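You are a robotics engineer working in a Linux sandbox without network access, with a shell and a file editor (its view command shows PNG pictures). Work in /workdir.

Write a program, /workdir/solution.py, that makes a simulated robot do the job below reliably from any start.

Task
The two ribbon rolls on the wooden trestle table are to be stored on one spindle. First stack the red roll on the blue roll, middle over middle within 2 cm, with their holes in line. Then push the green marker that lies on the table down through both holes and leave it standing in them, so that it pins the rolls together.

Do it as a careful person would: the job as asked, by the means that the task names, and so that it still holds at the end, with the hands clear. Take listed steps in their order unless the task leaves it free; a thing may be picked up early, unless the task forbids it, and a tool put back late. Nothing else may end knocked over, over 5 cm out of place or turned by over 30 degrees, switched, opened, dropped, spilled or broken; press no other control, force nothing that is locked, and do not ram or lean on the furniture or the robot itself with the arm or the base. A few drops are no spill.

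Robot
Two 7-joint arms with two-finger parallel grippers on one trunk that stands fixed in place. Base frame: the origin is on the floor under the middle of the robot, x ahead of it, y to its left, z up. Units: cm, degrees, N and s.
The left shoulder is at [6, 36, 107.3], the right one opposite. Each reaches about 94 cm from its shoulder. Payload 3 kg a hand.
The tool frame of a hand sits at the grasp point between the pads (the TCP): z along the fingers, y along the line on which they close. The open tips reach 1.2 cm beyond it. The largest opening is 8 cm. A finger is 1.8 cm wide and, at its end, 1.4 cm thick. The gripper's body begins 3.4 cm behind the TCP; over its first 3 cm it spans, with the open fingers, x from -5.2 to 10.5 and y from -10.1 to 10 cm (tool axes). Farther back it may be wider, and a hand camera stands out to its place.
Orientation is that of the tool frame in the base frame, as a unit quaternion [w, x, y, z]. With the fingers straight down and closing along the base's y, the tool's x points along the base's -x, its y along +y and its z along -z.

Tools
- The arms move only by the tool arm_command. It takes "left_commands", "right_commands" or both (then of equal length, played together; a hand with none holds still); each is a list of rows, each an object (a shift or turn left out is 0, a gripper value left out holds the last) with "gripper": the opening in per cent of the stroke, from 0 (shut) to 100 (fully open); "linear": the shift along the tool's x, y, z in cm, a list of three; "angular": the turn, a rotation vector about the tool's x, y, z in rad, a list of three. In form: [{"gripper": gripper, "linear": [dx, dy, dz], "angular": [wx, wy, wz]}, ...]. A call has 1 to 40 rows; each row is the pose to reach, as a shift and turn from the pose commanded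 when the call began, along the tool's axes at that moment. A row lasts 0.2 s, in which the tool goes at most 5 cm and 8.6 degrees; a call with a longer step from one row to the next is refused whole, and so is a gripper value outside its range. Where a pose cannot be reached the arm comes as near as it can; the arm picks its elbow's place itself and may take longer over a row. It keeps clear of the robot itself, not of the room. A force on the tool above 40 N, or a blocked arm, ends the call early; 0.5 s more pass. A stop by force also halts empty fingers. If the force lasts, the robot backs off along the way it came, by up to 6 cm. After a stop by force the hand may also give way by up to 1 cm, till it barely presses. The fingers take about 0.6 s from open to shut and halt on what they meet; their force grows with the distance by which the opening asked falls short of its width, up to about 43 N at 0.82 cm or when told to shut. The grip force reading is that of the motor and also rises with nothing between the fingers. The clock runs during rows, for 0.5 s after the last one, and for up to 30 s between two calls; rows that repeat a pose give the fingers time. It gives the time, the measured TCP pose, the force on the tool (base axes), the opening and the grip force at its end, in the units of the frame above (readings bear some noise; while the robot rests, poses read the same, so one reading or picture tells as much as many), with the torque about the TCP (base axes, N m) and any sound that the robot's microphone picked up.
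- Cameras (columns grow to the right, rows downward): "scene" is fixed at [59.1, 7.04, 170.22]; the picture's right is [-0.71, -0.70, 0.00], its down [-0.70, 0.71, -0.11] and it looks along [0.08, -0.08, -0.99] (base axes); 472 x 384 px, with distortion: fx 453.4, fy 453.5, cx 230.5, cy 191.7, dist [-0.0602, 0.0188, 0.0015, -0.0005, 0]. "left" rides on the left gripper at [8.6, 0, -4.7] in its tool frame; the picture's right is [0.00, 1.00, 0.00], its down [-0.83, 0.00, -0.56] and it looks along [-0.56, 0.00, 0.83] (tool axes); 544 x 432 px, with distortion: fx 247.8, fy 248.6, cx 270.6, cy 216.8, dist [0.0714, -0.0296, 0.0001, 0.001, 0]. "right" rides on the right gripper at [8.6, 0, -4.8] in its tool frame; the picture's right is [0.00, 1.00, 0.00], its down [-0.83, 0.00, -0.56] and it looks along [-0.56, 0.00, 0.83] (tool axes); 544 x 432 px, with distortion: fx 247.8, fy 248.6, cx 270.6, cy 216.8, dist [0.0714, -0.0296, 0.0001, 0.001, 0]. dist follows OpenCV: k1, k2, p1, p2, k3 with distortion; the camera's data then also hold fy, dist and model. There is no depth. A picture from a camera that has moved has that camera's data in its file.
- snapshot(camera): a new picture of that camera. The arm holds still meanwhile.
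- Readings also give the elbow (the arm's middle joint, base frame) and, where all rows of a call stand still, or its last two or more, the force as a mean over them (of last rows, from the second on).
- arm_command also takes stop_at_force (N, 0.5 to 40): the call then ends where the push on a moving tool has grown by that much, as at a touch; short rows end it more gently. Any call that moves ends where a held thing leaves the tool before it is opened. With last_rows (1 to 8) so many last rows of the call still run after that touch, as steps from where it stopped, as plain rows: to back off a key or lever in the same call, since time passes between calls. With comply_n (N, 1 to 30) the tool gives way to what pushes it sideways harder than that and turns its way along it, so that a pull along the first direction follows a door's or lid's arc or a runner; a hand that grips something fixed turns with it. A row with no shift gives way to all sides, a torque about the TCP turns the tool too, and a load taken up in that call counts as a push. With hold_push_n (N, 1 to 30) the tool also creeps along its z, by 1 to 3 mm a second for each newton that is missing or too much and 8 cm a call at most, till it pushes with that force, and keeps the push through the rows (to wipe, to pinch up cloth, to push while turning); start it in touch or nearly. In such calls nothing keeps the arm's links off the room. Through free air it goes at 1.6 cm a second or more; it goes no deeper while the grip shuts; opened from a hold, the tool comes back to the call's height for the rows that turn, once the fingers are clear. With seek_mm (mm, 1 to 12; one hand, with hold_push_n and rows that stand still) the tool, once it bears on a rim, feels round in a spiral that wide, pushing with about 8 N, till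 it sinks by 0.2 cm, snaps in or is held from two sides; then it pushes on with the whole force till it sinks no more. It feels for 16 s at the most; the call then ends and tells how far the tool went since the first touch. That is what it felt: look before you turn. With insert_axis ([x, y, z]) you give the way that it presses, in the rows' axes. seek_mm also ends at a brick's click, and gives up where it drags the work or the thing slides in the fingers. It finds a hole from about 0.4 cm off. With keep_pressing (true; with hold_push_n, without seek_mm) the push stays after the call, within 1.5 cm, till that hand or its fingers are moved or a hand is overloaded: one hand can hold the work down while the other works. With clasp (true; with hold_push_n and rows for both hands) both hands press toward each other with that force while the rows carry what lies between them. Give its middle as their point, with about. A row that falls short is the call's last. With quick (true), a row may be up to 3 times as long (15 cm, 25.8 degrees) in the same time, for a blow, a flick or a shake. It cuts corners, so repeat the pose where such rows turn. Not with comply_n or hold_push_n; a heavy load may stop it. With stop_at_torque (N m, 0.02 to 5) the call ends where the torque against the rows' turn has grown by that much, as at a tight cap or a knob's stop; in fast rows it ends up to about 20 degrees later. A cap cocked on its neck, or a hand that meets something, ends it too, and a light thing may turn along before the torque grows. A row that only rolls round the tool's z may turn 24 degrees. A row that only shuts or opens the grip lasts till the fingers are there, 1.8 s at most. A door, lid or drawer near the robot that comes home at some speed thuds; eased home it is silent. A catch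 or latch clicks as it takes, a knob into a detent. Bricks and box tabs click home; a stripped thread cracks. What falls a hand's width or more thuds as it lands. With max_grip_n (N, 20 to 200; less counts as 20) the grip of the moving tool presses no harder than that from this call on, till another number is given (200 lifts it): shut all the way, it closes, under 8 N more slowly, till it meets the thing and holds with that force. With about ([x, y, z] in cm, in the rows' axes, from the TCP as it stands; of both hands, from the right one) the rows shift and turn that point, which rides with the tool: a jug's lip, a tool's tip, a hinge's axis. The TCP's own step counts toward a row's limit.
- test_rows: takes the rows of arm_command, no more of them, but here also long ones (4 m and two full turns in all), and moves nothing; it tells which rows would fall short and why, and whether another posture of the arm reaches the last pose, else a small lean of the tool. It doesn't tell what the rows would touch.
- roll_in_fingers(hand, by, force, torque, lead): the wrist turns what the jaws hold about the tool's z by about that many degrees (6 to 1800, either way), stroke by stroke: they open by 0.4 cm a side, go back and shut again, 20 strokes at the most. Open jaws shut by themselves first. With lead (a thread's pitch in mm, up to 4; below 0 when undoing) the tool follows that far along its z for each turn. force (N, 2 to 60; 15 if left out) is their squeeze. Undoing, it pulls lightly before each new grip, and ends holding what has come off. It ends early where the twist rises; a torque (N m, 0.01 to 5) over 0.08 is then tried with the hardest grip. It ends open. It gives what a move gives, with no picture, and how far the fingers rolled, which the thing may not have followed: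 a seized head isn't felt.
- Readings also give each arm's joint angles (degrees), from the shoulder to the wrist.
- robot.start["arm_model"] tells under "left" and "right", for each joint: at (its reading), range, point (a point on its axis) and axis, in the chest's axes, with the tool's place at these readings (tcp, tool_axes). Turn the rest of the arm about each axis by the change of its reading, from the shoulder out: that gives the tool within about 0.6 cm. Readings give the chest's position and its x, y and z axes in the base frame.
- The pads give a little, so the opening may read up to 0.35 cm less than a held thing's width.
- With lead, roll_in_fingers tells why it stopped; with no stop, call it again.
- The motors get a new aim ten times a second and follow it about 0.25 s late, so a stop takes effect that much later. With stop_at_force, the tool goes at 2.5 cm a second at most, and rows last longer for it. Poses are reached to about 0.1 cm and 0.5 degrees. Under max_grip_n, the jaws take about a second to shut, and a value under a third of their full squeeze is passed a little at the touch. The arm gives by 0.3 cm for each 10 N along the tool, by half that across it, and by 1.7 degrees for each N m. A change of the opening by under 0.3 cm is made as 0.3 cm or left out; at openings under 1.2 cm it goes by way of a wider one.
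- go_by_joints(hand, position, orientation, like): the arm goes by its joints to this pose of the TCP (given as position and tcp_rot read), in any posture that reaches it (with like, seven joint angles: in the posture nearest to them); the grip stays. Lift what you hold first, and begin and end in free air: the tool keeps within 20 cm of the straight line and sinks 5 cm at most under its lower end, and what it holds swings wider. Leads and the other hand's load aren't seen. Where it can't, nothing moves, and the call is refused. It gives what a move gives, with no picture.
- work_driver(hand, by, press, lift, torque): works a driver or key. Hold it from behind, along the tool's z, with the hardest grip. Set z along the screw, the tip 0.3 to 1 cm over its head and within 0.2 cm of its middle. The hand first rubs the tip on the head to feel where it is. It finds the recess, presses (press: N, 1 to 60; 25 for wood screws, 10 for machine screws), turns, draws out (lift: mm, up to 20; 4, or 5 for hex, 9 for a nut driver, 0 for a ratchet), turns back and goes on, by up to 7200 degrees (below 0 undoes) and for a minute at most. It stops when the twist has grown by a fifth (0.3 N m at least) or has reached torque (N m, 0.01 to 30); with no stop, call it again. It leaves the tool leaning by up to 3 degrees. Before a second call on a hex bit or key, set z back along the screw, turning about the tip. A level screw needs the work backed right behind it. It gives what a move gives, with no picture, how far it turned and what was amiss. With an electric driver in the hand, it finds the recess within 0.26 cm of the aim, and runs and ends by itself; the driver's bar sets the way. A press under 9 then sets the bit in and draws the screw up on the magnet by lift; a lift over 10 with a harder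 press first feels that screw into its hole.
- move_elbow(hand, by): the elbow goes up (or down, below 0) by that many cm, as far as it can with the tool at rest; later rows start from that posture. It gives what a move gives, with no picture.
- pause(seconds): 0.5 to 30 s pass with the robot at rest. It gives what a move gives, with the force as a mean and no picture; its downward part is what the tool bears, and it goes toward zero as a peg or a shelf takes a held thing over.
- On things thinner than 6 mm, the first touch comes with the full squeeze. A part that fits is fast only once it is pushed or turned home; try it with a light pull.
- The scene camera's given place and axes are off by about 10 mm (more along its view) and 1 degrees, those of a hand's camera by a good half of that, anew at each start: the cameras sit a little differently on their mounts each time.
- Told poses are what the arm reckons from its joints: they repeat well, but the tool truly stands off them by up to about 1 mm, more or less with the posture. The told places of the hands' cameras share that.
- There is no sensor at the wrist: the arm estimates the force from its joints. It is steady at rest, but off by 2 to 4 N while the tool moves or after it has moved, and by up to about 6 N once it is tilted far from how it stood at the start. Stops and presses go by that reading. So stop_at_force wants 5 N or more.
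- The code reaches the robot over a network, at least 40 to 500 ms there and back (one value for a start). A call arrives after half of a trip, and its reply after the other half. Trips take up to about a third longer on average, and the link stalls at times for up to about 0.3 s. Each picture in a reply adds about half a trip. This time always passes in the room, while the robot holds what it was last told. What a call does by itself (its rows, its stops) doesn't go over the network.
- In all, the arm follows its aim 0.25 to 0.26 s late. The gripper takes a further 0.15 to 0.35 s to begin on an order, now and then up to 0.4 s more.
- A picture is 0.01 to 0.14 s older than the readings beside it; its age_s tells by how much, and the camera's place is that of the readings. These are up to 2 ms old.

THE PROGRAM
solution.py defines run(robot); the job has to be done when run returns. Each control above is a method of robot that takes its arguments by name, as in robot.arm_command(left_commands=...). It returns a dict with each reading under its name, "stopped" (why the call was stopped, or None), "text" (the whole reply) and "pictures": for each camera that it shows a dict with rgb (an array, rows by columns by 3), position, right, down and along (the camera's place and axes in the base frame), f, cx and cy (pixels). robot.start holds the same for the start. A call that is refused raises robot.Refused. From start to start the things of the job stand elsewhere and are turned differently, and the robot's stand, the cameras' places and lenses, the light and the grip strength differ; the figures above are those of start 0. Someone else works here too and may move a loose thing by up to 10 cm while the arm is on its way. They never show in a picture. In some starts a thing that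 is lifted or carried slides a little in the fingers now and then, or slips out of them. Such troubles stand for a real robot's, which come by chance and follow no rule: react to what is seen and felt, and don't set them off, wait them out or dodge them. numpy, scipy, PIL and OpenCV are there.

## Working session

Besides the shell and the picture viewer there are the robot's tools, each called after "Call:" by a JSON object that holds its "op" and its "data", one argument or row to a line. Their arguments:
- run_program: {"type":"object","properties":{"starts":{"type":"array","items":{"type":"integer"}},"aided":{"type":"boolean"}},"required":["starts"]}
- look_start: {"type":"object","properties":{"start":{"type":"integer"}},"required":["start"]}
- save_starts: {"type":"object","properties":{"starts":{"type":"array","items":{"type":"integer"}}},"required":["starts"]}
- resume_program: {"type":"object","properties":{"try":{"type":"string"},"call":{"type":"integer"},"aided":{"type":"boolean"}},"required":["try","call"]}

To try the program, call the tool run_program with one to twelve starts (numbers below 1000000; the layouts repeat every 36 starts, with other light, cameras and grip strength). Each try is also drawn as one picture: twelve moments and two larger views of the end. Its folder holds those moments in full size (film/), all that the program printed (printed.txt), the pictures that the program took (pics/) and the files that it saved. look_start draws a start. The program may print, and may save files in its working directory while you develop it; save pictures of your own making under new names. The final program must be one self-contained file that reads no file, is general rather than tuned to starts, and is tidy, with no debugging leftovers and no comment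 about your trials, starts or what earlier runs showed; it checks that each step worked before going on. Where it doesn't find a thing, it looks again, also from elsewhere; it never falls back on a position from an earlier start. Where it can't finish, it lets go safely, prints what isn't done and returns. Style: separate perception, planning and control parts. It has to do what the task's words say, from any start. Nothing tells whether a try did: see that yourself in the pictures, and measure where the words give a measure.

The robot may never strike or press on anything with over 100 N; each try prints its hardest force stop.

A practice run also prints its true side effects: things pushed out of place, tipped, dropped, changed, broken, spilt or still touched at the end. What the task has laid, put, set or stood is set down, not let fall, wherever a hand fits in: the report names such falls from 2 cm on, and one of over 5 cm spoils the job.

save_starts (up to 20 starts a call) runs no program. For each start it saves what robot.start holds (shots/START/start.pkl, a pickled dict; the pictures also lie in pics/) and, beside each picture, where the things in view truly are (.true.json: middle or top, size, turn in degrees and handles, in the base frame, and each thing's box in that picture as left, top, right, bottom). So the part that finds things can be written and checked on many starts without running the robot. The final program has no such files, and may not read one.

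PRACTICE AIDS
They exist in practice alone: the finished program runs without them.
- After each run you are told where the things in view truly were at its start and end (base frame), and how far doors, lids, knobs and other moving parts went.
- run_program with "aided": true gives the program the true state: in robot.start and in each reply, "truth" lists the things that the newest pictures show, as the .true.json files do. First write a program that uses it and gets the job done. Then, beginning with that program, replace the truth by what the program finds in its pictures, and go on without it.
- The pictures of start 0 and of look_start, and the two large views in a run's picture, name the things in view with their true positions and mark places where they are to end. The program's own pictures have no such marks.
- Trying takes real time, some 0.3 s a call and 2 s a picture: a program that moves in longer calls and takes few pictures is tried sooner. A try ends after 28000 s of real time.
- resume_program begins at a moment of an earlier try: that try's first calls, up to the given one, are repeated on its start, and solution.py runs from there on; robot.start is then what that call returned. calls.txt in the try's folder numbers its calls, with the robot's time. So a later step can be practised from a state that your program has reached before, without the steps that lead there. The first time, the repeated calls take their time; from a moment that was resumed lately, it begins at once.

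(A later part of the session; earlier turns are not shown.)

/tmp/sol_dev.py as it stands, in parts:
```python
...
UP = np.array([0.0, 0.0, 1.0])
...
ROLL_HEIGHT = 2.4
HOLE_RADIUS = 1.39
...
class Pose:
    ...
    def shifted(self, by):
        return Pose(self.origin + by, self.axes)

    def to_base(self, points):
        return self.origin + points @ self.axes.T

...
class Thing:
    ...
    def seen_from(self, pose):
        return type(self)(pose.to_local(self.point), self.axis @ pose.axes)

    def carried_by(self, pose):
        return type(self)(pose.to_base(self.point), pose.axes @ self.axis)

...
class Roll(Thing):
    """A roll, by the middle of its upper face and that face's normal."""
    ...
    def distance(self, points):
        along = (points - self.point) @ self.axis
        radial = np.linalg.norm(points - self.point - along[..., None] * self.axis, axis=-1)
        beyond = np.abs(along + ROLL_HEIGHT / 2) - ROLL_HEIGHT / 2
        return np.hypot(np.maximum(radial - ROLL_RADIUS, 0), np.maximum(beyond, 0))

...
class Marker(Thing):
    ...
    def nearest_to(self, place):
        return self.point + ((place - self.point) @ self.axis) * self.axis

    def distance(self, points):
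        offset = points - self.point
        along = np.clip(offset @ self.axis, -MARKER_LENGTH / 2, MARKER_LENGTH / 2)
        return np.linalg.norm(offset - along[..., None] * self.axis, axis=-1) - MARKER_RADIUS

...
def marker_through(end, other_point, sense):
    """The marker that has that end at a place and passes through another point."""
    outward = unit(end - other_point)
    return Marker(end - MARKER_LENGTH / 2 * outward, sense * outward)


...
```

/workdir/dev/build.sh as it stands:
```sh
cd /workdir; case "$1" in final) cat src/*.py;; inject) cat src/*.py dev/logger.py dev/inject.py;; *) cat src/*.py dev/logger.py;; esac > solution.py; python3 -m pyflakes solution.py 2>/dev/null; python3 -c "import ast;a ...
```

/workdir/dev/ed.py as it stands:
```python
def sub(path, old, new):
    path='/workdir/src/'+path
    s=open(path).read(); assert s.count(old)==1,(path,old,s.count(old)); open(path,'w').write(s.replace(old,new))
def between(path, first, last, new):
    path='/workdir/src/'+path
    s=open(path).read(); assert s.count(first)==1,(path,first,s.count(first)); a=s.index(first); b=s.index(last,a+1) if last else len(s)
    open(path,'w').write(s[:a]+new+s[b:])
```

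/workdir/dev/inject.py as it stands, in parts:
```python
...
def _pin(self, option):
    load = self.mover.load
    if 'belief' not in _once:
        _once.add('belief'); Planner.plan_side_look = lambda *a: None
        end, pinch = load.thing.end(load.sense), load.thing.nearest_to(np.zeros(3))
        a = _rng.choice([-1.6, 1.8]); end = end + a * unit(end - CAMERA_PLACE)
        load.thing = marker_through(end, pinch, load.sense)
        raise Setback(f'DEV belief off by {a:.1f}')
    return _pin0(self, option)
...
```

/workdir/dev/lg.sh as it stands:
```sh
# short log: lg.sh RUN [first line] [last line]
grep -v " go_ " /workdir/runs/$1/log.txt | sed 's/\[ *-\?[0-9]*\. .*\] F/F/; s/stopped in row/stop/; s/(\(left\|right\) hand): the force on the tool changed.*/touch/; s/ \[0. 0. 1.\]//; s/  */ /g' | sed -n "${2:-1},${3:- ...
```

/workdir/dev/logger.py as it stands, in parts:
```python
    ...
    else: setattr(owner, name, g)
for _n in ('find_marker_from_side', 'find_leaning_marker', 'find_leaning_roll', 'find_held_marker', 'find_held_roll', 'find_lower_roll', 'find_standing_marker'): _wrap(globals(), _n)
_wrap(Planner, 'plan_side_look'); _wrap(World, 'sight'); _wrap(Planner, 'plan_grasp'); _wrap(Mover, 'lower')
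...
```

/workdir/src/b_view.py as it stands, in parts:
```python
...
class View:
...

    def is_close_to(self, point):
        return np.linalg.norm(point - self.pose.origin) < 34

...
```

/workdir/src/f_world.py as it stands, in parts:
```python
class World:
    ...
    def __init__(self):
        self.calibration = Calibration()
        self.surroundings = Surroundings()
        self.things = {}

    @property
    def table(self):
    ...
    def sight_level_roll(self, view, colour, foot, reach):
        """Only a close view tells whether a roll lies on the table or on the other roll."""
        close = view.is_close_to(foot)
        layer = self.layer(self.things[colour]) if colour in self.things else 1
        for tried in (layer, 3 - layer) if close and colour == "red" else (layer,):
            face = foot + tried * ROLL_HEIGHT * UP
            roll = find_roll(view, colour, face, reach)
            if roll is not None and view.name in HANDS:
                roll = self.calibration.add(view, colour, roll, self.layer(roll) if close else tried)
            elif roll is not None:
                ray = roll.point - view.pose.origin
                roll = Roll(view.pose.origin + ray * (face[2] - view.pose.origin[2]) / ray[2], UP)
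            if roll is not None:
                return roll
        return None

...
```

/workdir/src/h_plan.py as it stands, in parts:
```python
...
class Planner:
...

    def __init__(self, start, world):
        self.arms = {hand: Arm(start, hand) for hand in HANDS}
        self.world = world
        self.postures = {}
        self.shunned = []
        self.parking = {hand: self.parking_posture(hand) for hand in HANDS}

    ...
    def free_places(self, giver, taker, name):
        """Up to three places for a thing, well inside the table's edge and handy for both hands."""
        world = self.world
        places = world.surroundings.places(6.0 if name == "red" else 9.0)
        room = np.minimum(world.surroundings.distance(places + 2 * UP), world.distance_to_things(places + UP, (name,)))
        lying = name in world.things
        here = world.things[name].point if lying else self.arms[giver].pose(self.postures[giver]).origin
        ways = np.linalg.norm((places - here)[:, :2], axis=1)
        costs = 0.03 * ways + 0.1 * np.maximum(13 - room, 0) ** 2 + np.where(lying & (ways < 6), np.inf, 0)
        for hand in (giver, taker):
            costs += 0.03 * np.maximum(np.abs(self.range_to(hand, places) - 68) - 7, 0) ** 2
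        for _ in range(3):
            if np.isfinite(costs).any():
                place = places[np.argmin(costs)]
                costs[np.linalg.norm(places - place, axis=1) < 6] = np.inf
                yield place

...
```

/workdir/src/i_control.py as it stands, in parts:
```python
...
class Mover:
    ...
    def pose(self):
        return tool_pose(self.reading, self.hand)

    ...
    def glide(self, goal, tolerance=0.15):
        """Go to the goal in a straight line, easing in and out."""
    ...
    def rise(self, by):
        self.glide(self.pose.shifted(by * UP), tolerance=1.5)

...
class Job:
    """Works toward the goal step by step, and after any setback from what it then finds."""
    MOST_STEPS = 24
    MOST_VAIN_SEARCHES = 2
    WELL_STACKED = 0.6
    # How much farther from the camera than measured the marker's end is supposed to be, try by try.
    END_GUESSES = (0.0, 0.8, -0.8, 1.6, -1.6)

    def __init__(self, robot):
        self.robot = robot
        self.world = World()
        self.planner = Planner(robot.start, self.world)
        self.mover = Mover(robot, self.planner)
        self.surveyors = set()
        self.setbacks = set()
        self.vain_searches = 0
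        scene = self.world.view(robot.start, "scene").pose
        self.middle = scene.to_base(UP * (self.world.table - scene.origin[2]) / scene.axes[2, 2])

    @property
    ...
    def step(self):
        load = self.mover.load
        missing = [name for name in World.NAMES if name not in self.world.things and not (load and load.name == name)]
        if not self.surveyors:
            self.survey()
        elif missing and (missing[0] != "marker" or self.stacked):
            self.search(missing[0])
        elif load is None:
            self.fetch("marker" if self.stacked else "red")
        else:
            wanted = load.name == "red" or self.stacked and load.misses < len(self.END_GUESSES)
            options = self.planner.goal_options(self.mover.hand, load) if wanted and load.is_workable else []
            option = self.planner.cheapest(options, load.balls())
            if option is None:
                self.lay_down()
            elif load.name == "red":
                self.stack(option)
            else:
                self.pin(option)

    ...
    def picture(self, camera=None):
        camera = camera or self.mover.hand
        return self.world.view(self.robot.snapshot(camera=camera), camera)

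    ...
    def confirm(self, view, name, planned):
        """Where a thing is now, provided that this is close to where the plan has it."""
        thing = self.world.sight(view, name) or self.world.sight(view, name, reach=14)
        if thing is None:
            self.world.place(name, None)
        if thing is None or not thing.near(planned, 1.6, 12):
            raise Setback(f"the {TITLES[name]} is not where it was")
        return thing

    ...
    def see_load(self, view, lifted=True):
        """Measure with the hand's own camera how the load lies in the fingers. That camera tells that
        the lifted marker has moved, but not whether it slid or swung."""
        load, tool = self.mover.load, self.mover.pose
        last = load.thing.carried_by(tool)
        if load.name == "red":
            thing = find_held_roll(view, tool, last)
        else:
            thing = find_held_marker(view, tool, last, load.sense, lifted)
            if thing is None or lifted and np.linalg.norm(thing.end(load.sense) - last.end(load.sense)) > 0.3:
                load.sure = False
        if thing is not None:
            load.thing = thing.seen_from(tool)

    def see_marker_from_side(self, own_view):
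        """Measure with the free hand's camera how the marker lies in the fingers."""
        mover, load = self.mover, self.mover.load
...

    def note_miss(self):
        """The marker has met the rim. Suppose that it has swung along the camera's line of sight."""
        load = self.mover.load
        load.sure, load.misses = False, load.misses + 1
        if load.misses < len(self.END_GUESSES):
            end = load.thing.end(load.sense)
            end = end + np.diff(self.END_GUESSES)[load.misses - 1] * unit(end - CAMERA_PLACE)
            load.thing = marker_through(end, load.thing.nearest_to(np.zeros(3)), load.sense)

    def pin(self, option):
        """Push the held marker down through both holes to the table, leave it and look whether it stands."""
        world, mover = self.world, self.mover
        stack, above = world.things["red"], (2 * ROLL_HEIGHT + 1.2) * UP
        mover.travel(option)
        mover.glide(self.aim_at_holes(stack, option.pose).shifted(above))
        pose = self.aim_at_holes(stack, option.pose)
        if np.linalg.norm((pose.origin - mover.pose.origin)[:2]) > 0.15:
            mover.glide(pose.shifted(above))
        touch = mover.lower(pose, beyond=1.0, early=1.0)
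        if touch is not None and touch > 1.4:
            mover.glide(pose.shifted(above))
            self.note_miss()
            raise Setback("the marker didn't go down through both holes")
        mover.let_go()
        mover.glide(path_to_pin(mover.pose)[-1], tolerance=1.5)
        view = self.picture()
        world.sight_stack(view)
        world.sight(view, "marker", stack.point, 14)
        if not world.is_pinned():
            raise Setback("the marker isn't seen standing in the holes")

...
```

Call:
{"op": "run_program", "data": {
  "starts": [46,47,48,49,50,51],
  "aided": true
}}

```text
start 46: the program ran to its end; ended at 161 s after 100 calls; force stops 0; side effects: none; picture: runs/013_start46/film.png
truly, at the start (base frame, cm): ribbon roll middle [63.5, 23.8, 77.2], turned -81.0 degrees; ribbon roll middle [90.7, 16.4, 77.2], turned 93.0 degrees; marker middle [64.1, -4.6, 76.7], turned -37.0 degrees; tissue middle [78.0, 45.8, 82.8], its own corners [[71.9, 53.0, 82.8], [74.2, 37.1, 82.8], [84.1, 38.6, 82.8], [81.8, 54.4, 82.8]], 100% lying open
truly, at the end (base frame, cm): ribbon roll middle [90.7, 16.4, 79.6], turned -141.0 degrees; ribbon roll middle [90.7, 16.4, 77.2], turned 93.0 degrees; marker middle [90.8, 16.4, 82.9], turned -60.0 degrees
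truly, parts that move: cassette radio rewind key slides from 0 (shut) to 4 (open) mm: -0 at the start, -0 to -0 on the way, -0 at the end; trestle table drawer slides from 0 (shut) to 336 (open) mm: 0 at the start, 0 to 0 on the way, 0 at the end; cassette radio cassette door turns from 0 (shut) to 48 (open) degrees: 0 at the start, 0 to 0 on the way, 0 at the end; cassette radio volume dial turns from 0 (shut) to 240 (open) degrees: 0 at the start, 0 to 0 on the way, 0 at the end; cassette radio tuning dial turns from 0 (shut) to 270 (open) degrees: 40 at the start, 40 to 40 on the way, 40 at the end; cassette radio play key slides from 0 (shut) to 4 (open) mm: -0 at the start, -0 to -0 on the way, -0 at the end; cassette radio forward key slides from 0 (shut) to 4 (open) mm: -0 at the start, -0 to -0 on the way, -0 at the end; cassette radio mode switch slides from 0 (shut) to 36 (open) mm: 0 at the start, 0 to 0 on the way, 0 at the end
Setback: the red roll is not where it was.
Setback: the blue roll is not where it was.
Setback: DEV belief off by -1.6.
Done: the red roll lies on the blue one, and the marker stands in both holes.

start 47: the program ran to its end; ended at 161 s after 112 calls; force stops 0; side effects: none; picture: runs/013_start47/film.png
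truly, at the start (base frame, cm): ribbon roll middle [62.2, 23.4, 77.2], turned -44.0 degrees; ribbon roll middle [70.0, 4.4, 77.2], turned -141.0 degrees; marker middle [85.7, -0.3, 76.7], turned 41.0 degrees; tissue middle [74.3, 44.7, 82.8], its own corners [[68.0, 51.7, 82.8], [70.8, 36.0, 82.8], [80.7, 37.7, 82.8], [77.9, 53.5, 82.8]], 100% lying open; tissue box middle [74.3, 44.7, 79.4], turned -84.0 degrees; duct tape roll middle [88.2, 42.2, 88.8], turned 6.0 degrees; webcam middle [86.7, 51.8, 88.6], turned -54.0 degrees; letter middle [105.6, -22.9, 83.7], turned -74.0 degrees; trestle table drawer middle [73.7, 8.7, 65.8], slid to 0.0 (shut 0.0, open 33.6)
truly, at the end (base frame, cm): ribbon roll middle [69.9, 4.4, 79.6], turned -59.0 degrees; ribbon roll middle [70.0, 4.4, 77.2], turned -141.0 degrees; marker middle [70.0, 4.3, 82.9], turned 119.0 degrees; tissue middle [74.3, 44.7, 82.8], its own corners [[68.0, 51.7, 82.8], [70.8, 36.0, 82.8], [80.7, 37.7, 82.8], [77.9, 53.5, 82.8]], 100% lying open; tissue box middle [74.3, 44.7, 79.4], turned -84.0 degrees
truly, parts that move: trestle table drawer slides from 0 (shut) to 336 (open) mm: 0 at the start, 0 to 0 on the way, 0 at the end; cassette radio volume dial turns from 0 (shut) to 240 (open) degrees: 0 at the start, 0 to 0 on the way, 0 at the end; cassette radio tuning dial turns from 0 (shut) to 270 (open) degrees: 40 at the start, 40 to 40 on the way, 40 at the end; cassette radio cassette door turns from 0 (shut) to 48 (open) degrees: 0 at the start, 0 to 0 on the way, 0 at the end
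Setback: the red roll is not where it was.
Setback: the blue roll is not where it was.
Setback: the marker slipped out of the fingers.
Setback: DEV belief off by -1.6.
Done: the red roll lies on the blue one, and the marker stands in both holes.

start 48: the program ran to its end; ended at 266 s after 148 calls; force stops 0; side effects: none; picture: runs/013_start48/film.png
truly, at the start (base frame, cm): ribbon roll middle [72.6, 29.1, 77.2], turned -96.0 degrees; ribbon roll middle [85.7, -7.7, 77.2], turned -6.0 degrees; marker middle [63.4, -2.2, 76.7], turned 47.0 degrees; tissue middle [73.4, 46.1, 82.8], its own corners [[67.1, 53.1, 82.8], [69.8, 37.4, 82.8], [79.7, 39.1, 82.8], [76.9, 54.8, 82.8]], 100% lying open; tissue box middle [73.4, 46.1, 79.4], turned -84.0 degrees; duct tape roll middle [87.2, 43.5, 88.8], turned 6.0 degrees; cable box middle [86.8, 48.0, 81.6], turned -84.0 degrees; webcam middle [85.7, 53.1, 88.6], turned -54.0 degrees; wooden box middle [86.8, 48.0, 81.7], turned -84.0 degrees; trestle table drawer middle [72.7, 10.1, 65.8], slid to 0.0 (shut 0.0, open 33.6); ballpoint pen middle [98.0, 33.3, 83.4], turned 10.0 degrees; ballpoint pen middle [99.3, 36.3, 83.4], turned 6.0 degrees
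truly, at the end (base frame, cm): ribbon roll middle [85.4, -7.5, 79.6], turned 144.0 degrees; ribbon roll middle [85.7, -7.7, 77.2], turned -6.0 degrees; marker middle [85.6, -7.6, 82.9], turned -150.0 degrees; tissue middle [73.4, 46.1, 82.8], its own corners [[67.1, 53.1, 82.8], [69.8, 37.4, 82.8], [79.7, 39.1, 82.8], [76.9, 54.8, 82.8]], 100% lying open; tissue box middle [73.4, 46.1, 79.4], turned -84.0 degrees
truly, parts that move: trestle table drawer slides from 0 (shut) to 336 (open) mm: 0 at the start, 0 to 0 on the way, 0 at the end; cassette radio rewind key slides from 0 (shut) to 4 (open) mm: -0 at the start, -0 to -0 on the way, -0 at the end; cassette radio play key slides from 0 (shut) to 4 (open) mm: -0 at the start, -0 to -0 on the way, -0 at the end; cassette radio forward key slides from 0 (shut) to 4 (open) mm: -0 at the start, -0 to -0 on the way, -0 at the end; cassette radio cassette door turns from 0 (shut) to 48 (open) degrees: 0 at the start, 0 to 0 on the way, 0 at the end; cassette radio volume dial turns from 0 (shut) to 240 (open) degrees: 0 at the start, 0 to 0 on the way, 0 at the end; cassette radio tuning dial turns from 0 (shut) to 270 (open) degrees: 40 at the start, 40 to 40 on the way, 40 at the end; cassette radio stop key slides from 0 (shut) to 4 (open) mm: -0 at the start, -0 to -0 on the way, -0 at the end
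Setback: the red roll is not where it was.
Setback: the blue roll is not where it was.
Setback: DEV belief off by 1.8.
Setback: the marker didn't go down through both holes.
Setback: the marker didn't go down through both holes.
Setback: the marker didn't go down through both holes.
Setback: the marker didn't go down through both holes.
Setback: the marker didn't go down through both holes.
Done: the red roll lies on the blue one, and the marker stands in both holes.

start 49: the program ran to its end; ended at 207 s after 113 calls; force stops 0; side effects: none; picture: runs/013_start49/film.png
truly, at the start (base frame, cm): ribbon roll middle [69.1, 20.5, 77.2], turned -128.0 degrees; ribbon roll middle [73.5, -13.1, 77.2], turned 121.0 degrees; marker middle [63.1, -5.8, 76.7], turned 149.0 degrees; tissue middle [81.4, 37.3, 82.8], its own corners [[76.4, 45.3, 82.8], [76.4, 29.3, 82.8], [86.4, 29.3, 82.8], [86.4, 45.3, 82.8]], 100% lying open; tissue box middle [81.4, 37.3, 79.4], turned -94.0 degrees; duct tape roll middle [94.6, 32.3, 88.8], turned -4.0 degrees
truly, at the end (base frame, cm): ribbon roll middle [73.4, -13.1, 79.6], turned 173.0 degrees; ribbon roll middle [73.5, -13.1, 77.2], turned 121.0 degrees; marker middle [73.4, -13.2, 82.9], turned 147.0 degrees
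truly, parts that move: trestle table drawer slides from 0 (shut) to 336 (open) mm: 0 at the start, 0 to 0 on the way, 0 at the end; cassette radio volume dial turns from 0 (shut) to 240 (open) degrees: 0 at the start, 0 to 0 on the way, 0 at the end; cassette radio tuning dial turns from 0 (shut) to 270 (open) degrees: 40 at the start, 40 to 40 on the way, 40 at the end; cassette radio cassette door turns from 0 (shut) to 48 (open) degrees: 0 at the start, 0 to 0 on the way, 0 at the end; cassette radio eject key slides from 0 (shut) to 4 (open) mm: -0 at the start, -0 to -0 on the way, -0 at the end; cassette radio stop key slides from 0 (shut) to 4 (open) mm: -0 at the start, -0 to -0 on the way, -0 at the end; cassette radio forward key slides from 0 (shut) to 4 (open) mm: -0 at the start, -0 to -0 on the way, -0 at the end; cassette radio play key slides from 0 (shut) to 4 (open) mm: -0 at the start, -0 to -0 on the way, -0 at the end
Setback: the red roll is not where it was.
Setback: the blue roll is not where it was.
Setback: the marker is not where it was.
Setback: DEV belief off by -1.6.
Done: the red roll lies on the blue one, and the marker stands in both holes.

start 50: the program ran to its end; ended at 302 s after 212 calls; force stops 0; side effects: none; picture: runs/013_start50/film.png
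truly, at the start (base frame, cm): ribbon roll middle [59.6, 13.1, 77.2], turned 153.0 degrees; ribbon roll middle [80.6, 10.1, 77.2], turned -107.0 degrees; marker middle [77.9, -10.8, 76.7], turned 61.0 degrees; tissue middle [75.7, 43.3, 82.8], its own corners [[70.1, 50.9, 82.8], [71.3, 34.9, 82.8], [81.3, 35.7, 82.8], [80.1, 51.6, 82.8]], 100% lying open; tissue box middle [75.7, 43.3, 79.4], turned -90.0 degrees; duct tape roll middle [89.2, 39.3, 88.8], turned 0.0 degrees; webcam middle [88.7, 49.0, 88.6], turned -60.0 degrees; cable box middle [89.2, 43.8, 81.6], turned -90.0 degrees
truly, at the end (base frame, cm): ribbon roll middle [80.5, 10.1, 79.6], turned 139.0 degrees; ribbon roll middle [80.5, 10.1, 77.2], turned -107.0 degrees; marker middle [71.0, -3.9, 76.7], turned 45.0 degrees; tissue middle [75.7, 43.3, 82.8], its own corners [[70.1, 50.9, 82.8], [71.3, 34.9, 82.8], [81.3, 35.7, 82.8], [80.1, 51.6, 82.8]], 100% lying open
truly, parts that move: cassette radio rewind key slides from 0 (shut) to 4 (open) mm: -0 at the start, -0 to -0 on the way, -0 at the end; cassette radio play key slides from 0 (shut) to 4 (open) mm: -0 at the start, -0 to -0 on the way, -0 at the end; cassette radio forward key slides from 0 (shut) to 4 (open) mm: -0 at the start, -0 to -0 on the way, -0 at the end; trestle table drawer slides from 0 (shut) to 336 (open) mm: 0 at the start, 0 to 0 on the way, 0 at the end; cassette radio cassette door turns from 0 (shut) to 48 (open) degrees: 0 at the start, 0 to 0 on the way, 0 at the end; cassette radio volume dial turns from 0 (shut) to 240 (open) degrees: 0 at the start, 0 to 0 on the way, 0 at the end; cassette radio tuning dial turns from 0 (shut) to 270 (open) degrees: 40 at the start, 40 to 40 on the way, 40 at the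 end; cassette radio stop key slides from 0 (shut) to 4 (open) mm: -0 at the start, -0 to -0 on the way, -0 at the end
Setback: the red roll is not where it was.
Setback: the blue roll is not where it was.
Setback: the red roll met something on its way down.
Setback: DEV belief off by 1.8.
Setback: the marker didn't go down through both holes.
Setback: the marker didn't go down through both holes.
Setback: the marker didn't go down through both holes.
Setback: the marker didn't go down through both holes.
Setback: the marker didn't go down through both holes.
Setback: the marker is not where it was.
Setback: the stack is not where it was.
Not done: the rolls are stacked, but the marker doesn't stand in them.

start 51: the program ran to its end; ended at 252 s after 172 calls; force stops 0; side effects: none; picture: runs/013_start51/film.png
truly, at the start (base frame, cm): ribbon roll middle [59.2, 25.1, 77.2], turned 42.0 degrees; ribbon roll middle [72.3, 13.5, 77.2], turned -35.0 degrees; marker middle [60.2, -3.0, 76.7], turned 13.0 degrees; tissue middle [76.5, 46.7, 82.8], its own corners [[70.7, 54.1, 82.8], [72.5, 38.2, 82.8], [82.4, 39.3, 82.8], [80.6, 55.2, 82.8]], 100% lying open; tissue box middle [76.5, 46.7, 79.4], turned -87.0 degrees; duct tape roll middle [90.2, 43.3, 88.8], turned 3.0 degrees; webcam middle [89.3, 53.0, 88.6], turned -57.0 degrees; cable box middle [90.0, 47.8, 81.6], turned -87.0 degrees; wooden box middle [90.0, 47.8, 81.7], turned -87.0 degrees; trestle table drawer middle [73.7, 10.8, 65.8], slid to 0.0 (shut 0.0, open 33.6)
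truly, at the end (base frame, cm): ribbon roll middle [72.2, 13.2, 79.6], turned 12.0 degrees; ribbon roll middle [72.3, 13.5, 77.2], turned -35.0 degrees; marker middle [72.2, 13.5, 82.9], turned 26.0 degrees; tissue middle [76.5, 46.7, 82.8], its own corners [[70.7, 54.1, 82.8], [72.5, 38.2, 82.8], [82.4, 39.3, 82.8], [80.6, 55.2, 82.8]], 100% lying open
truly, parts that move: trestle table drawer slides from 0 (shut) to 336 (open) mm: 0 at the start, 0 to 0 on the way, 0 at the end; cassette radio cassette door turns from 0 (shut) to 48 (open) degrees: 0 at the start, 0 to 0 on the way, 0 at the end; cassette radio volume dial turns from 0 (shut) to 240 (open) degrees: 0 at the start, 0 to 0 on the way, 0 at the end; cassette radio tuning dial turns from 0 (shut) to 270 (open) degrees: 40 at the start, 40 to 40 on the way, 40 at the end; cassette radio rewind key slides from 0 (shut) to 4 (open) mm: -0 at the start, -0 to -0 on the way, -0 at the end; cassette radio play key slides from 0 (shut) to 4 (open) mm: -0 at the start, -0 to -0 on the way, -0 at the end; cassette radio forward key slides from 0 (shut) to 4 (open) mm: -0 at the start, -0 to -0 on the way, -0 at the end
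Setback: the red roll is not where it was.
Setback: the blue roll is not where it was.
Setback: DEV belief off by 1.8.
Setback: the marker didn't go down through both holes.
Setback: the marker didn't go down through both holes.
Setback: the marker didn't go down through both holes.
Setback: the marker didn't go down through both holes.
Setback: the marker didn't go down through both holes.
Done: the red roll lies on the blue one, and the marker stands in both holes.
```

```bash
cd /workdir/dev && sh lg.sh 013_start48 | grep -v "find_lean\|find_stand\|find_lower\|sight" | sed -n '/DEV belief/,$p' | head -44 | sed 's/snap right .*77.2\], [-0-9.]*, 0), /snap /; s/find_held_marker/fhm/' | cut -c1-150; echo; sh lg.sh 013_start50 | grep -v "find_lean\|find_stand\|find_lower" | sed -n '/DEV blue/,$p' | head -24 | cut -c1-130
```

```text
DEV blue [80.62 10.1 78.36] -> [83.69 16.57 78.36]
47 snap left [([78.8, 11.7, 81.3], 138.0, 0), ([80.6, 10.1, 77.2], -107.0, 0), ([77.9, -10.8, 76.7], 61.0, 0)]
 sight left blue -> None 
 sight left blue -> None 
 !! stack the blue roll is not where it was
48 arm l 67.5 [78.59, 11.59, 85.02] F [-0.8, 2.0, -0.4] w 6.73 
49 snap left [([78.8, 11.8, 84.3], 138.0, 0), ([80.6, 10.1, 77.2], -107.0, 0), ([77.9, -10.8, 76.7], 61.0, 0)]
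 sight left blue 30 -> None 
50 snap scene [([78.8, 11.8, 84.3], 138.0, 0), ([80.6, 10.1, 77.2], -107.0, 0), ([77.9, -10.8, 76.7], 61.0, 0)]
 sight scene blue 50 -> None 
52 snap left [([76.5, 12.7, 81.4], 138.0, 0), ([80.6, 10.1, 77.2], -107.0, 0), ([77.9, -10.8, 76.7], 61.0, 0)]
 find_held_roll Roll([76.51 12.54 82.64]) -> Roll([76.51 12.52 82.61] [ 0. -0. 1.]) 
53 arm l 72.1 [76.41, 12.48, 80.3] F [0.3, 1.4, 1.3] w 6.73 stop 8 touch
54 arm l 73.4 [76.47, 12.41, 80.31] F [-0.5, 0.7, 0.8] w 6.73 stop 4 touch
 lower -> 2.45 
 !! lay_down the red roll met something on its way down
 !! search the red roll met something on its way down
55 arm l 74.8 [76.39, 12.46, 84.99] F [0.7, 0.9, -0.7] w 6.73 
56 snap left [([76.6, 12.6, 84.3], 138.0, 0), ([80.6, 10.1, 77.2], -107.0, 0), ([77.9, -10.8, 76.7], 61.0, 0)]
 sight left blue 30 -> Roll([80.54 9.99 78.36]) 
 search blue -> None 
58 snap left [([75.7, 5.2, 81.3], 138.0, 0), ([80.6, 10.1, 77.2], -107.0, 0), ([77.9, -10.8, 76.7], 61.0, 0)]
 sight left blue -> Roll([80.53 10. 78.37]) 
 find_held_roll Roll([75.66 5.05 82.54] [-0. -0. 1.]) -> Roll([75.61 5.06 82.55] [-0.01 -0. 1. ]) 
```

```bash
cd /workdir/dev && sh lg.sh 013_start48 | grep -v "find_lean\|find_stand\|find_lower\|sight\|!!" | sed -n '/fetch marker ->/,$p' | grep "snap\|find_held\|lower\|touch" | head -30 | sed 's/snap right .*77.2\], [-0-9.]*, 0), /snap /; s/find_held_marker/fhm/; s/Marker//g' | cut -c1-130
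```

```text
78 snap left [([85.7, -7.7, 79.6], 144.0, 0), ([85.7, -7.7, 77.2], -6.0, 0), ([81.9, -3.9, 92.2], -135.0, 80)]
 fhm ([82.07 -4.21 91.22] [-0. -0. -1.]) 1 True -> ([82.08 -4.2 91.17] [-0. 0. -1.]) 
80 snap left [([85.7, -7.7, 79.6], 144.0, 0), ([85.7, -7.7, 77.2], -6.0, 0), ([85.4, -7.4, 89.9], -135.0, 80)]
 fhm ([85.53 -7.7 88.9 ] [ 0. 0. -1.]) 1 True -> ([85.53 -7.71 88.89] [-0. 0. -1.]) 
81 arm l 146.8 [85.01, -7.12, 89.56] F [0.4, 0.9, 0.4] w 1.52 stop 10 touch
82 arm l 148.6 [84.99, -7.1, 89.54] F [-0.1, 1.1, 0.6] w 1.52 stop 4 touch
 lower -> 3.67 
85 snap left [([85.6, -7.6, 79.6], 144.0, 0), ([85.7, -7.7, 77.2], -6.0, 0), ([81.8, -3.8, 92.7], -135.0, 75)]
 fhm ([82.09 -4.23 91.18] [ 0. -0. -1.]) 1 True -> ([82.09 -4.23 91.15] [ 0. -0. -1.]) 
87 snap left [([85.6, -7.6, 79.6], 144.0, 0), ([85.7, -7.7, 77.2], -6.0, 0), ([85.2, -7.3, 90.5], -135.0, 75)]
 fhm ([85.51 -7.7 88.89] [ 0. 0. -1.]) 1 True -> ([85.52 -7.69 88.93] [ 0. 0. -1.]) 
88 arm l 158.4 [85.03, -7.08, 89.53] F [-1.0, 1.1, 1.7] w 1.52 stop 11 touch
89 arm l 160.2 [85.07, -7.13, 89.51] F [-1.3, 0.8, 1.9] w 1.52 stop 4 touch
 lower -> 3.13 
94 snap left [([85.6, -7.6, 79.6], 144.0, 0), ([85.7, -7.7, 77.2], -6.0, 0), ([80.5, -6.4, 91.9], -105.0, 81)]
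 fhm ([80.77 -6.46 91.27] [-0. 0. -1.]) 1 True -> ([80.76 -6.49 91.08] [-0. -0.01 -1. ]) 
96 snap left [([85.6, -7.6, 79.6], 144.0, 0), ([85.7, -7.7, 77.2], -6.0, 0), ([85.3, -7.5, 89.7], -105.0, 81)]
 fhm ([85.57 -7.62 88.9 ] [ 0. -0. -1.]) 1 True -> ([85.57 -7.62 89.01] [ 0. -0. -1.]) 
97 arm l 173.4 [84.72, -7.4, 89.49] F [-0.5, 0.7, 2.4] w 1.52 stop 9 touch
98 arm l 175.1 [84.78, -7.4, 89.46] F [-0.2, 0.2, 2.0] w 1.52 stop 4 touch
 lower -> 3.98 
101 snap left [([85.5, -7.6, 79.6], 144.0, 0), ([85.7, -7.7, 77.2], -6.0, 0), ([80.1, -6.2, 93.5], -105.0, 68)]
 fhm ([80.75 -6.37 91.19] [-0. -0. -1.]) 1 True -> ([80.75 -6.37 91.1 ] [-0. -0. -1.]) 
103 snap left [([85.5, -7.6, 79.6], 144.0, 0), ([85.7, -7.7, 77.2], -6.0, 0), ([84.9, -7.5, 91.3], -105.0, 68)]
 fhm ([85.48 -7.66 88.97] [ 0.01 0. -1. ]) 1 True -> ([85.48 -7.64 89.19] [ 0.01 0. -1. ]) 
104 arm l 185.6 [84.77, -7.54, 89.32] F [0.6, -0.6, -0.5] w 1.52 stop 15 touch
105 arm l 187.4 [84.75, -7.52, 89.27] F [0.4, -1.1, -1.5] w 1.52 stop 5 touch
 lower -> 2.35 
109 snap left [([85.4, -7.5, 79.6], 144.0, 0), ([85.7, -7.7, 77.2], -6.0, 0), ([81.9, -3.9, 91.5], -135.0, 82)]
 fhm ([81.95 -4.12 91.22] [-0. -0. -1.]) 1 True -> ([81.96 -4.12 90.77] [ 0. -0. -1.]) 
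```

```bash
cd /workdir/dev && python3 - <<'EOF'
from ed import *
between('i_control.py','    def note_miss(self):','    def pin(','''    def note_miss(self):
        """The marker's end rests on the red roll, which tells how far from the camera that end is."""
        mover, load, red, view = self.mover, self.mover.load, self.world.things["red"], self.picture()
        self.see_load(view)
        marker = load.thing.carried_by(mover.pose)
        end = view.at_height(marker.end(load.sense), red.point[2])
        load.sure, load.misses = np.linalg.norm(end - red.point) > HOLE_RADIUS / 2, load.misses + 1
        if load.sure:
            load.thing = marker_through(end, marker.nearest_to(mover.pose.origin), load.sense).seen_from(mover.pose)

''')
sub('i_control.py','''            mover.glide(pose.shifted(above))
            self.note_miss()
''','''            self.note_miss()
            mover.rise(2 * ROLL_HEIGHT + 2.5 - min(touch, 2 * ROLL_HEIGHT))
''')
between('i_control.py','    MOST_STEPS = 24','    def __init__','''    MOST_STEPS = 40
    MOST_MISSES = 3
    MOST_VAIN_SEARCHES = 2
    WELL_STACKED = 0.6

''')
sub('i_control.py','len(self.END_GUESSES)','self.MOST_MISSES')
sub('b_view.py','''    def is_close_to(''','''    def at_height(self, point, height):
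        """The place at that height on the line of sight through a point."""
        ray = point - self.pose.origin
        return self.pose.origin + ray * (height - self.pose.origin[2]) / ray[2]

    def is_close_to(''')
sub('f_world.py','''                ray = roll.point - view.pose.origin
                roll = Roll(view.pose.origin + ray * (face[2] - view.pose.origin[2]) / ray[2], UP)
''','''                roll = Roll(view.at_height(roll.point, face[2]), UP)
''')
sub('i_control.py','''        scene = self.world.view(robot.start, "scene").pose
        self.middle = scene.to_base(UP * (self.world.table - scene.origin[2]) / scene.axes[2, 2])
''','''        scene = self.world.view(robot.start, "scene")
        self.middle = scene.at_height(scene.pose.origin + scene.pose.axes[:, 2], self.world.table)
''')
sub('f_world.py','''        self.things = {}
''','''        self.things = {}
        self.last_seen = {}
''')
sub('f_world.py','''        if thing is None:
            self.things.pop(name, None)
        else:
            self.things[name] = thing
''','''        if thing is not None:
            self.things[name] = thing
        elif name in self.things:
            self.last_seen[name] = self.things.pop(name)
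''')
sub('h_plan.py','''        lying = name in world.things
''','''        for lost in world.last_seen.keys() - world.things.keys() - {name}:
            room = np.minimum(room, world.last_seen[lost].distance(places + UP) - 6)
        lying = name in world.things
''')
sub('h_plan.py','''"""Up to three places for a thing, well inside the table's edge and handy for both hands."""''','''"""Up to three places for a thing: well inside the table's edge, handy for both hands and away from
        everything, also from where a lost thing may be."""''')
EOF
sh lg.sh 013_start50 | grep -v "find_lean\|find_stand" | grep -B12 -A3 "the stack is not" | cut -c1-150
```

```text
173 arm r 244.1 [61.59, -2.75, 77.52] F [0.2, -0.5, -0.7] w 4.61 stop 18 touch
 lower -> -0.04 
174 arm r 245.0 [61.62, -2.74, 77.64] F [0.0, -0.4, -1.0] w 4.61 
175 arm r 247.2 [61.61, -2.76, 77.63] F [0.2, 0.0, -0.9] w 1.51 
176 arm r 248.0 [61.61, -2.76, 77.63] F [0.2, -0.1, -0.8] w 1.51 
177 snap right [([80.1, 10.4, 79.6], 138.0, 0), ([80.5, 10.1, 77.2], -107.0, 0), ([62.9, -4.1, 76.7], 43.0, 0)]
 find_held_marker Marker([62.66 -3.9 76.67] [ 0.68 -0.73 -0. ]) 1 False -> Marker([62.44 -3.7 76.67] [ 0.67 -0.75 0. ]) 
178 arm r 249.7 [61.62, -2.79, 81.85] F [-0.1, -1.2, -1.3] w 1.51 
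 fetch marker -> None 
181 snap right [([80.1, 10.4, 79.6], 138.0, 0), ([80.5, 10.1, 77.2], -107.0, 0), ([79.1, 5.1, 90.6], -16.0, 90)]
 sight right red -> Roll([79.83 10.76 80.79]) 
 find_lower_roll Roll([79.83 10.76 80.79]) -> None 
 !! pin the stack is not where it was
184 arm r 262.4 [69.65, -2.54, 77.63] F [0.5, 0.9, -0.2] w 1.51 stop 19 touch
 lower -> 0.00 
185 arm r 264.0 [69.65, -2.54, 77.63] F [0.5, 0.9, -0.4] w 4.61 
```

```bash
cd /workdir && sed -i 's/_rng.choice(\[-1.6, 1.8\])/_rng.choice([-3.0, -2.4, 1.8, 2.2])/' dev/inject.py && sh dev/build.sh inject
```

```text
(no output)
```

Call:
{"op": "run_program", "data": {
  "starts": [50,52,53,54,55],
  "aided": true
}}

```text
start 50: the program ran to its end; ended at 157 s after 107 calls; force stops 0; side effects: none; picture: runs/014_start50/film.png
truly, at the start (base frame, cm): ribbon roll middle [59.6, 13.1, 77.2], turned 153.0 degrees; ribbon roll middle [80.6, 10.1, 77.2], turned -107.0 degrees; marker middle [77.9, -10.8, 76.7], turned 61.0 degrees; tissue middle [75.7, 43.3, 82.8], its own corners [[70.1, 50.9, 82.8], [71.3, 34.9, 82.8], [81.3, 35.7, 82.8], [80.1, 51.6, 82.8]], 100% lying open; tissue box middle [75.7, 43.3, 79.4], turned -90.0 degrees; duct tape roll middle [89.2, 39.3, 88.8], turned 0.0 degrees; webcam middle [88.7, 49.0, 88.6], turned -60.0 degrees; cable box middle [89.2, 43.8, 81.6], turned -90.0 degrees
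truly, at the end (base frame, cm): ribbon roll middle [80.7, 10.1, 79.6], turned 138.0 degrees; ribbon roll middle [80.6, 10.1, 77.2], turned -107.0 degrees; marker middle [80.7, 9.9, 82.9], turned -136.0 degrees; tissue middle [75.7, 43.3, 82.8], its own corners [[70.1, 50.9, 82.8], [71.3, 34.9, 82.8], [81.3, 35.7, 82.8], [80.1, 51.6, 82.8]], 100% lying open
truly, parts that move: cassette radio rewind key slides from 0 (shut) to 4 (open) mm: -0 at the start, -0 to -0 on the way, -0 at the end; cassette radio play key slides from 0 (shut) to 4 (open) mm: -0 at the start, -0 to -0 on the way, -0 at the end; cassette radio forward key slides from 0 (shut) to 4 (open) mm: -0 at the start, -0 to -0 on the way, -0 at the end; trestle table drawer slides from 0 (shut) to 336 (open) mm: 0 at the start, 0 to 0 on the way, 0 at the end; cassette radio cassette door turns from 0 (shut) to 48 (open) degrees: 0 at the start, 0 to 0 on the way, 0 at the end; cassette radio volume dial turns from 0 (shut) to 240 (open) degrees: 0 at the start, 0 to 0 on the way, 0 at the end; cassette radio tuning dial turns from 0 (shut) to 270 (open) degrees: 40 at the start, 40 to 40 on the way, 40 at the end; cassette radio stop key slides from 0 (shut) to 4 (open) mm: -0 at the start, -0 to -0 on the way, -0 at the end
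Setback: the red roll is not where it was.
Setback: the blue roll is not where it was.
Setback: the marker is not where it was.
Setback: DEV belief off by -3.0.
Done: the red roll lies on the blue one, and the marker stands in both holes.

start 52: the program ran to its end; ended at 167 s after 95 calls; force stops 0; side effects: none; picture: runs/014_start52/film.png
truly, at the start (base frame, cm): ribbon roll middle [81.8, 16.3, 77.2], turned 177.0 degrees; ribbon roll middle [62.5, 5.4, 77.2], turned 48.0 degrees; marker middle [82.0, 5.0, 76.7], turned 39.0 degrees; tissue middle [74.1, 46.7, 82.8], its own corners [[68.1, 54.0, 82.8], [70.2, 38.1, 82.8], [80.1, 39.4, 82.8], [78.0, 55.2, 82.8]], 100% lying open; tissue box middle [74.1, 46.7, 79.4], turned -87.0 degrees; duct tape roll middle [87.8, 43.5, 88.8], turned 3.0 degrees; webcam middle [86.8, 53.1, 88.6], turned -57.0 degrees; cable box middle [87.6, 47.9, 81.6], turned -87.0 degrees; wooden box middle [87.6, 47.9, 81.7], turned -87.0 degrees; cassette middle [73.0, 32.8, 64.5], turned -84.0 degrees; cassette middle [73.7, 21.2, 64.5], turned -90.0 degrees; ballpoint pen middle [98.1, 32.8, 83.4], turned 7.0 degrees; trestle table drawer middle [71.8, 10.7, 65.8], slid to 0.0 (shut 0.0, open 33.6)
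truly, at the end (base frame, cm): ribbon roll middle [62.5, 5.4, 79.6], turned 162.0 degrees; ribbon roll middle [62.5, 5.4, 77.2], turned 48.0 degrees; marker middle [62.4, 5.2, 82.9], turned 165.0 degrees; tissue middle [74.1, 46.7, 82.8], its own corners [[68.1, 54.0, 82.8], [70.2, 38.1, 82.8], [80.1, 39.4, 82.8], [78.0, 55.2, 82.8]], 100% lying open
truly, parts that move: trestle table drawer slides from 0 (shut) to 336 (open) mm: 0 at the start, 0 to 0 on the way, 0 at the end; cassette radio rewind key slides from 0 (shut) to 4 (open) mm: -0 at the start, -0 to -0 on the way, -0 at the end; cassette radio cassette door turns from 0 (shut) to 48 (open) degrees: 0 at the start, 0 to 0 on the way, 0 at the end; cassette radio play key slides from 0 (shut) to 4 (open) mm: -0 at the start, -0 to -0 on the way, -0 at the end; cassette radio tuning dial turns from 0 (shut) to 270 (open) degrees: 40 at the start, 40 to 40 on the way, 40 at the end; cassette radio volume dial turns from 0 (shut) to 240 (open) degrees: 0 at the start, 0 to 0 on the way, 0 at the end; cassette radio forward key slides from 0 (shut) to 4 (open) mm: -0 at the start, -0 to -0 on the way, -0 at the end; cassette radio stop key slides from 0 (shut) to 4 (open) mm: -0 at the start, -0 to -0 on the way, -0 at the end
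Setback: the red roll is not where it was.
Setback: the blue roll is not where it was.
Setback: DEV belief off by 1.8.
Setback: the marker didn't go down through both holes.
Done: the red roll lies on the blue one, and the marker stands in both holes.

start 53: the program ran to its end; ended at 236 s after 166 calls; force stops 0; side effects: none; picture: runs/014_start53/film.png
truly, at the start (base frame, cm): ribbon roll middle [84.9, 9.0, 77.2], turned -123.0 degrees; ribbon roll middle [79.5, -8.3, 77.2], turned -31.0 degrees; marker middle [72.1, -18.9, 76.7], turned 110.0 degrees; tissue middle [75.4, 39.3, 82.8], its own corners [[69.6, 46.8, 82.8], [71.2, 30.8, 82.8], [81.1, 31.8, 82.8], [79.6, 47.7, 82.8]], 100% lying open; tissue box middle [75.4, 39.3, 79.4], turned -89.0 degrees; duct tape roll middle [89.0, 35.6, 88.8], turned 1.0 degrees; trestle table drawer middle [71.9, 3.4, 65.8], slid to 0.0 (shut 0.0, open 33.6); cable box middle [88.9, 40.1, 81.6], turned -89.0 degrees; wooden box middle [88.9, 40.1, 81.7], turned -89.0 degrees; webcam middle [88.2, 45.3, 88.6], turned -59.0 degrees; ballpoint pen middle [99.0, 24.6, 83.4], turned 5.0 degrees
truly, at the end (base frame, cm): ribbon roll middle [79.5, -8.4, 79.6], turned -80.0 degrees; ribbon roll middle [79.5, -8.3, 77.2], turned -31.0 degrees; marker middle [79.7, -8.3, 82.9], turned -29.0 degrees; tissue middle [75.4, 39.3, 82.8], its own corners [[69.6, 46.8, 82.8], [71.2, 30.8, 82.8], [81.1, 31.8, 82.8], [79.6, 47.7, 82.8]], 100% lying open; tissue box middle [75.4, 39.3, 79.4], turned -89.0 degrees
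truly, parts that move: trestle table drawer slides from 0 (shut) to 336 (open) mm: 0 at the start, 0 to 0 on the way, 0 at the end; cassette radio mode switch slides from 0 (shut) to 36 (open) mm: 0 at the start, 0 to 0 on the way, 0 at the end; cassette radio rewind key slides from 0 (shut) to 4 (open) mm: -0 at the start, -0 to -0 on the way, -0 at the end; cassette radio play key slides from 0 (shut) to 4 (open) mm: -0 at the start, -0 to -0 on the way, -0 at the end; cassette radio forward key slides from 0 (shut) to 4 (open) mm: -0 at the start, -0 to -0 on the way, -0 at the end; cassette radio stop key slides from 0 (shut) to 4 (open) mm: -0 at the start, -0 to -0 on the way, -0 at the end; cassette radio eject key slides from 0 (shut) to 4 (open) mm: -0 at the start, -0 to -0 on the way, -0 at the end; cassette radio tuning dial turns from 0 (shut) to 270 (open) degrees: 40 at the start, 40 to 40 on the way, 40 at the end
Setback: the red roll is not where it was.
Setback: the blue roll is not where it was.
Setback: the blue roll is not where it was.
Setback: DEV belief off by 1.8.
Setback: the marker didn't go down through both holes.
Done: the red roll lies on the blue one, and the marker stands in both holes.

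start 54: the program ran to its end; ended at 140 s after 97 calls; force stops 0; side effects: none; picture: runs/014_start54/film.png
truly, at the start (base frame, cm): ribbon roll middle [86.6, 32.4, 77.2], turned -42.0 degrees; ribbon roll middle [65.8, 10.3, 77.2], turned -154.0 degrees; marker middle [71.9, -5.3, 76.7], turned -113.0 degrees; tissue middle [74.5, 49.1, 82.8], its own corners [[68.2, 56.1, 82.8], [70.9, 40.3, 82.8], [80.8, 42.0, 82.8], [78.1, 57.8, 82.8]], 100% lying open; tissue box middle [74.5, 49.1, 79.4], turned -84.0 degrees; duct tape roll middle [88.3, 46.4, 88.8], turned 6.0 degrees; webcam middle [86.9, 56.0, 88.6], turned -54.0 degrees; cable box middle [87.9, 50.9, 81.6], turned -84.0 degrees; wooden box middle [87.9, 50.9, 81.7], turned -84.0 degrees; trestle table drawer middle [73.7, 13.0, 65.8], slid to 0.0 (shut 0.0, open 33.6); ballpoint pen middle [99.1, 36.2, 83.4], turned 9.0 degrees
truly, at the end (base frame, cm): ribbon roll middle [65.9, 10.3, 79.6], turned -38.0 degrees; ribbon roll middle [65.8, 10.3, 77.2], turned -154.0 degrees; marker middle [66.0, 10.3, 82.9], turned 35.0 degrees; tissue middle [74.5, 49.1, 82.8], its own corners [[68.2, 56.1, 82.8], [70.9, 40.3, 82.8], [80.8, 42.0, 82.8], [78.1, 57.8, 82.8]], 100% lying open
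truly, parts that move: trestle table drawer slides from 0 (shut) to 336 (open) mm: 0 at the start, 0 to 0 on the way, 0 at the end; cassette radio rewind key slides from 0 (shut) to 4 (open) mm: -0 at the start, -0 to -0 on the way, -0 at the end; cassette radio cassette door turns from 0 (shut) to 48 (open) degrees: 0 at the start, 0 to 0 on the way, 0 at the end; cassette radio tuning dial turns from 0 (shut) to 270 (open) degrees: 40 at the start, 40 to 40 on the way, 40 at the end; cassette radio volume dial turns from 0 (shut) to 240 (open) degrees: 0 at the start, 0 to 0 on the way, 0 at the end
Setback: the red roll is not where it was.
Setback: the blue roll is not where it was.
Setback: the red roll has shifted in the fingers.
Setback: DEV belief off by 1.8.
Setback: the marker didn't go down through both holes.
Done: the red roll lies on the blue one, and the marker stands in both holes.

start 55: the program ran to its end; ended at 193 s after 132 calls; force stops 0; side effects: none; picture: runs/014_start55/film.png
truly, at the start (base frame, cm): ribbon roll middle [90.5, 8.4, 77.2], turned -112.0 degrees; ribbon roll middle [66.3, -1.4, 77.2], turned -44.0 degrees; marker middle [82.3, -10.4, 76.7], turned 156.0 degrees; tissue middle [83.4, 41.7, 82.8], its own corners [[78.0, 49.5, 82.8], [78.8, 33.5, 82.8], [88.8, 34.0, 82.8], [88.0, 49.9, 82.8]], 100% lying open; tissue box middle [83.4, 41.7, 79.4], turned -91.0 degrees; duct tape roll middle [96.8, 37.4, 88.8], turned -1.0 degrees; webcam middle [96.5, 47.2, 88.6], turned -61.0 degrees; cable box middle [96.9, 41.9, 81.6], turned -91.0 degrees; wooden box middle [96.9, 41.9, 81.7], turned -91.0 degrees; trestle table drawer middle [78.3, 6.0, 65.8], slid to 0.0 (shut 0.0, open 33.6)
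truly, at the end (base frame, cm): ribbon roll middle [66.3, -1.4, 79.6], turned 143.0 degrees; ribbon roll middle [66.3, -1.4, 77.2], turned -44.0 degrees; marker middle [66.3, -1.3, 82.9], turned 14.0 degrees
truly, parts that move: trestle table drawer slides from 0 (shut) to 336 (open) mm: 0 at the start, 0 to 0 on the way, 0 at the end; cassette radio forward key slides from 0 (shut) to 4 (open) mm: -0 at the start, -0 to -0 on the way, -0 at the end; cassette radio stop key slides from 0 (shut) to 4 (open) mm: -0 at the start, -0 to -0 on the way, -0 at the end; cassette radio cassette door turns from 0 (shut) to 48 (open) degrees: 0 at the start, 0 to 0 on the way, 0 at the end; cassette radio tuning dial turns from 0 (shut) to 270 (open) degrees: 40 at the start, 40 to 40 on the way, 40 at the end; cassette radio volume dial turns from 0 (shut) to 240 (open) degrees: 0 at the start, 0 to 0 on the way, 0 at the end; cassette radio eject key slides from 0 (shut) to 4 (open) mm: -0 at the start, -0 to -0 on the way, -0 at the end
Setback: the red roll is not where it was.
Setback: the blue roll is not where it was.
Setback: DEV belief off by 1.8.
Setback: the marker didn't go down through both holes.
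Done: the red roll lies on the blue one, and the marker stands in both holes.
```

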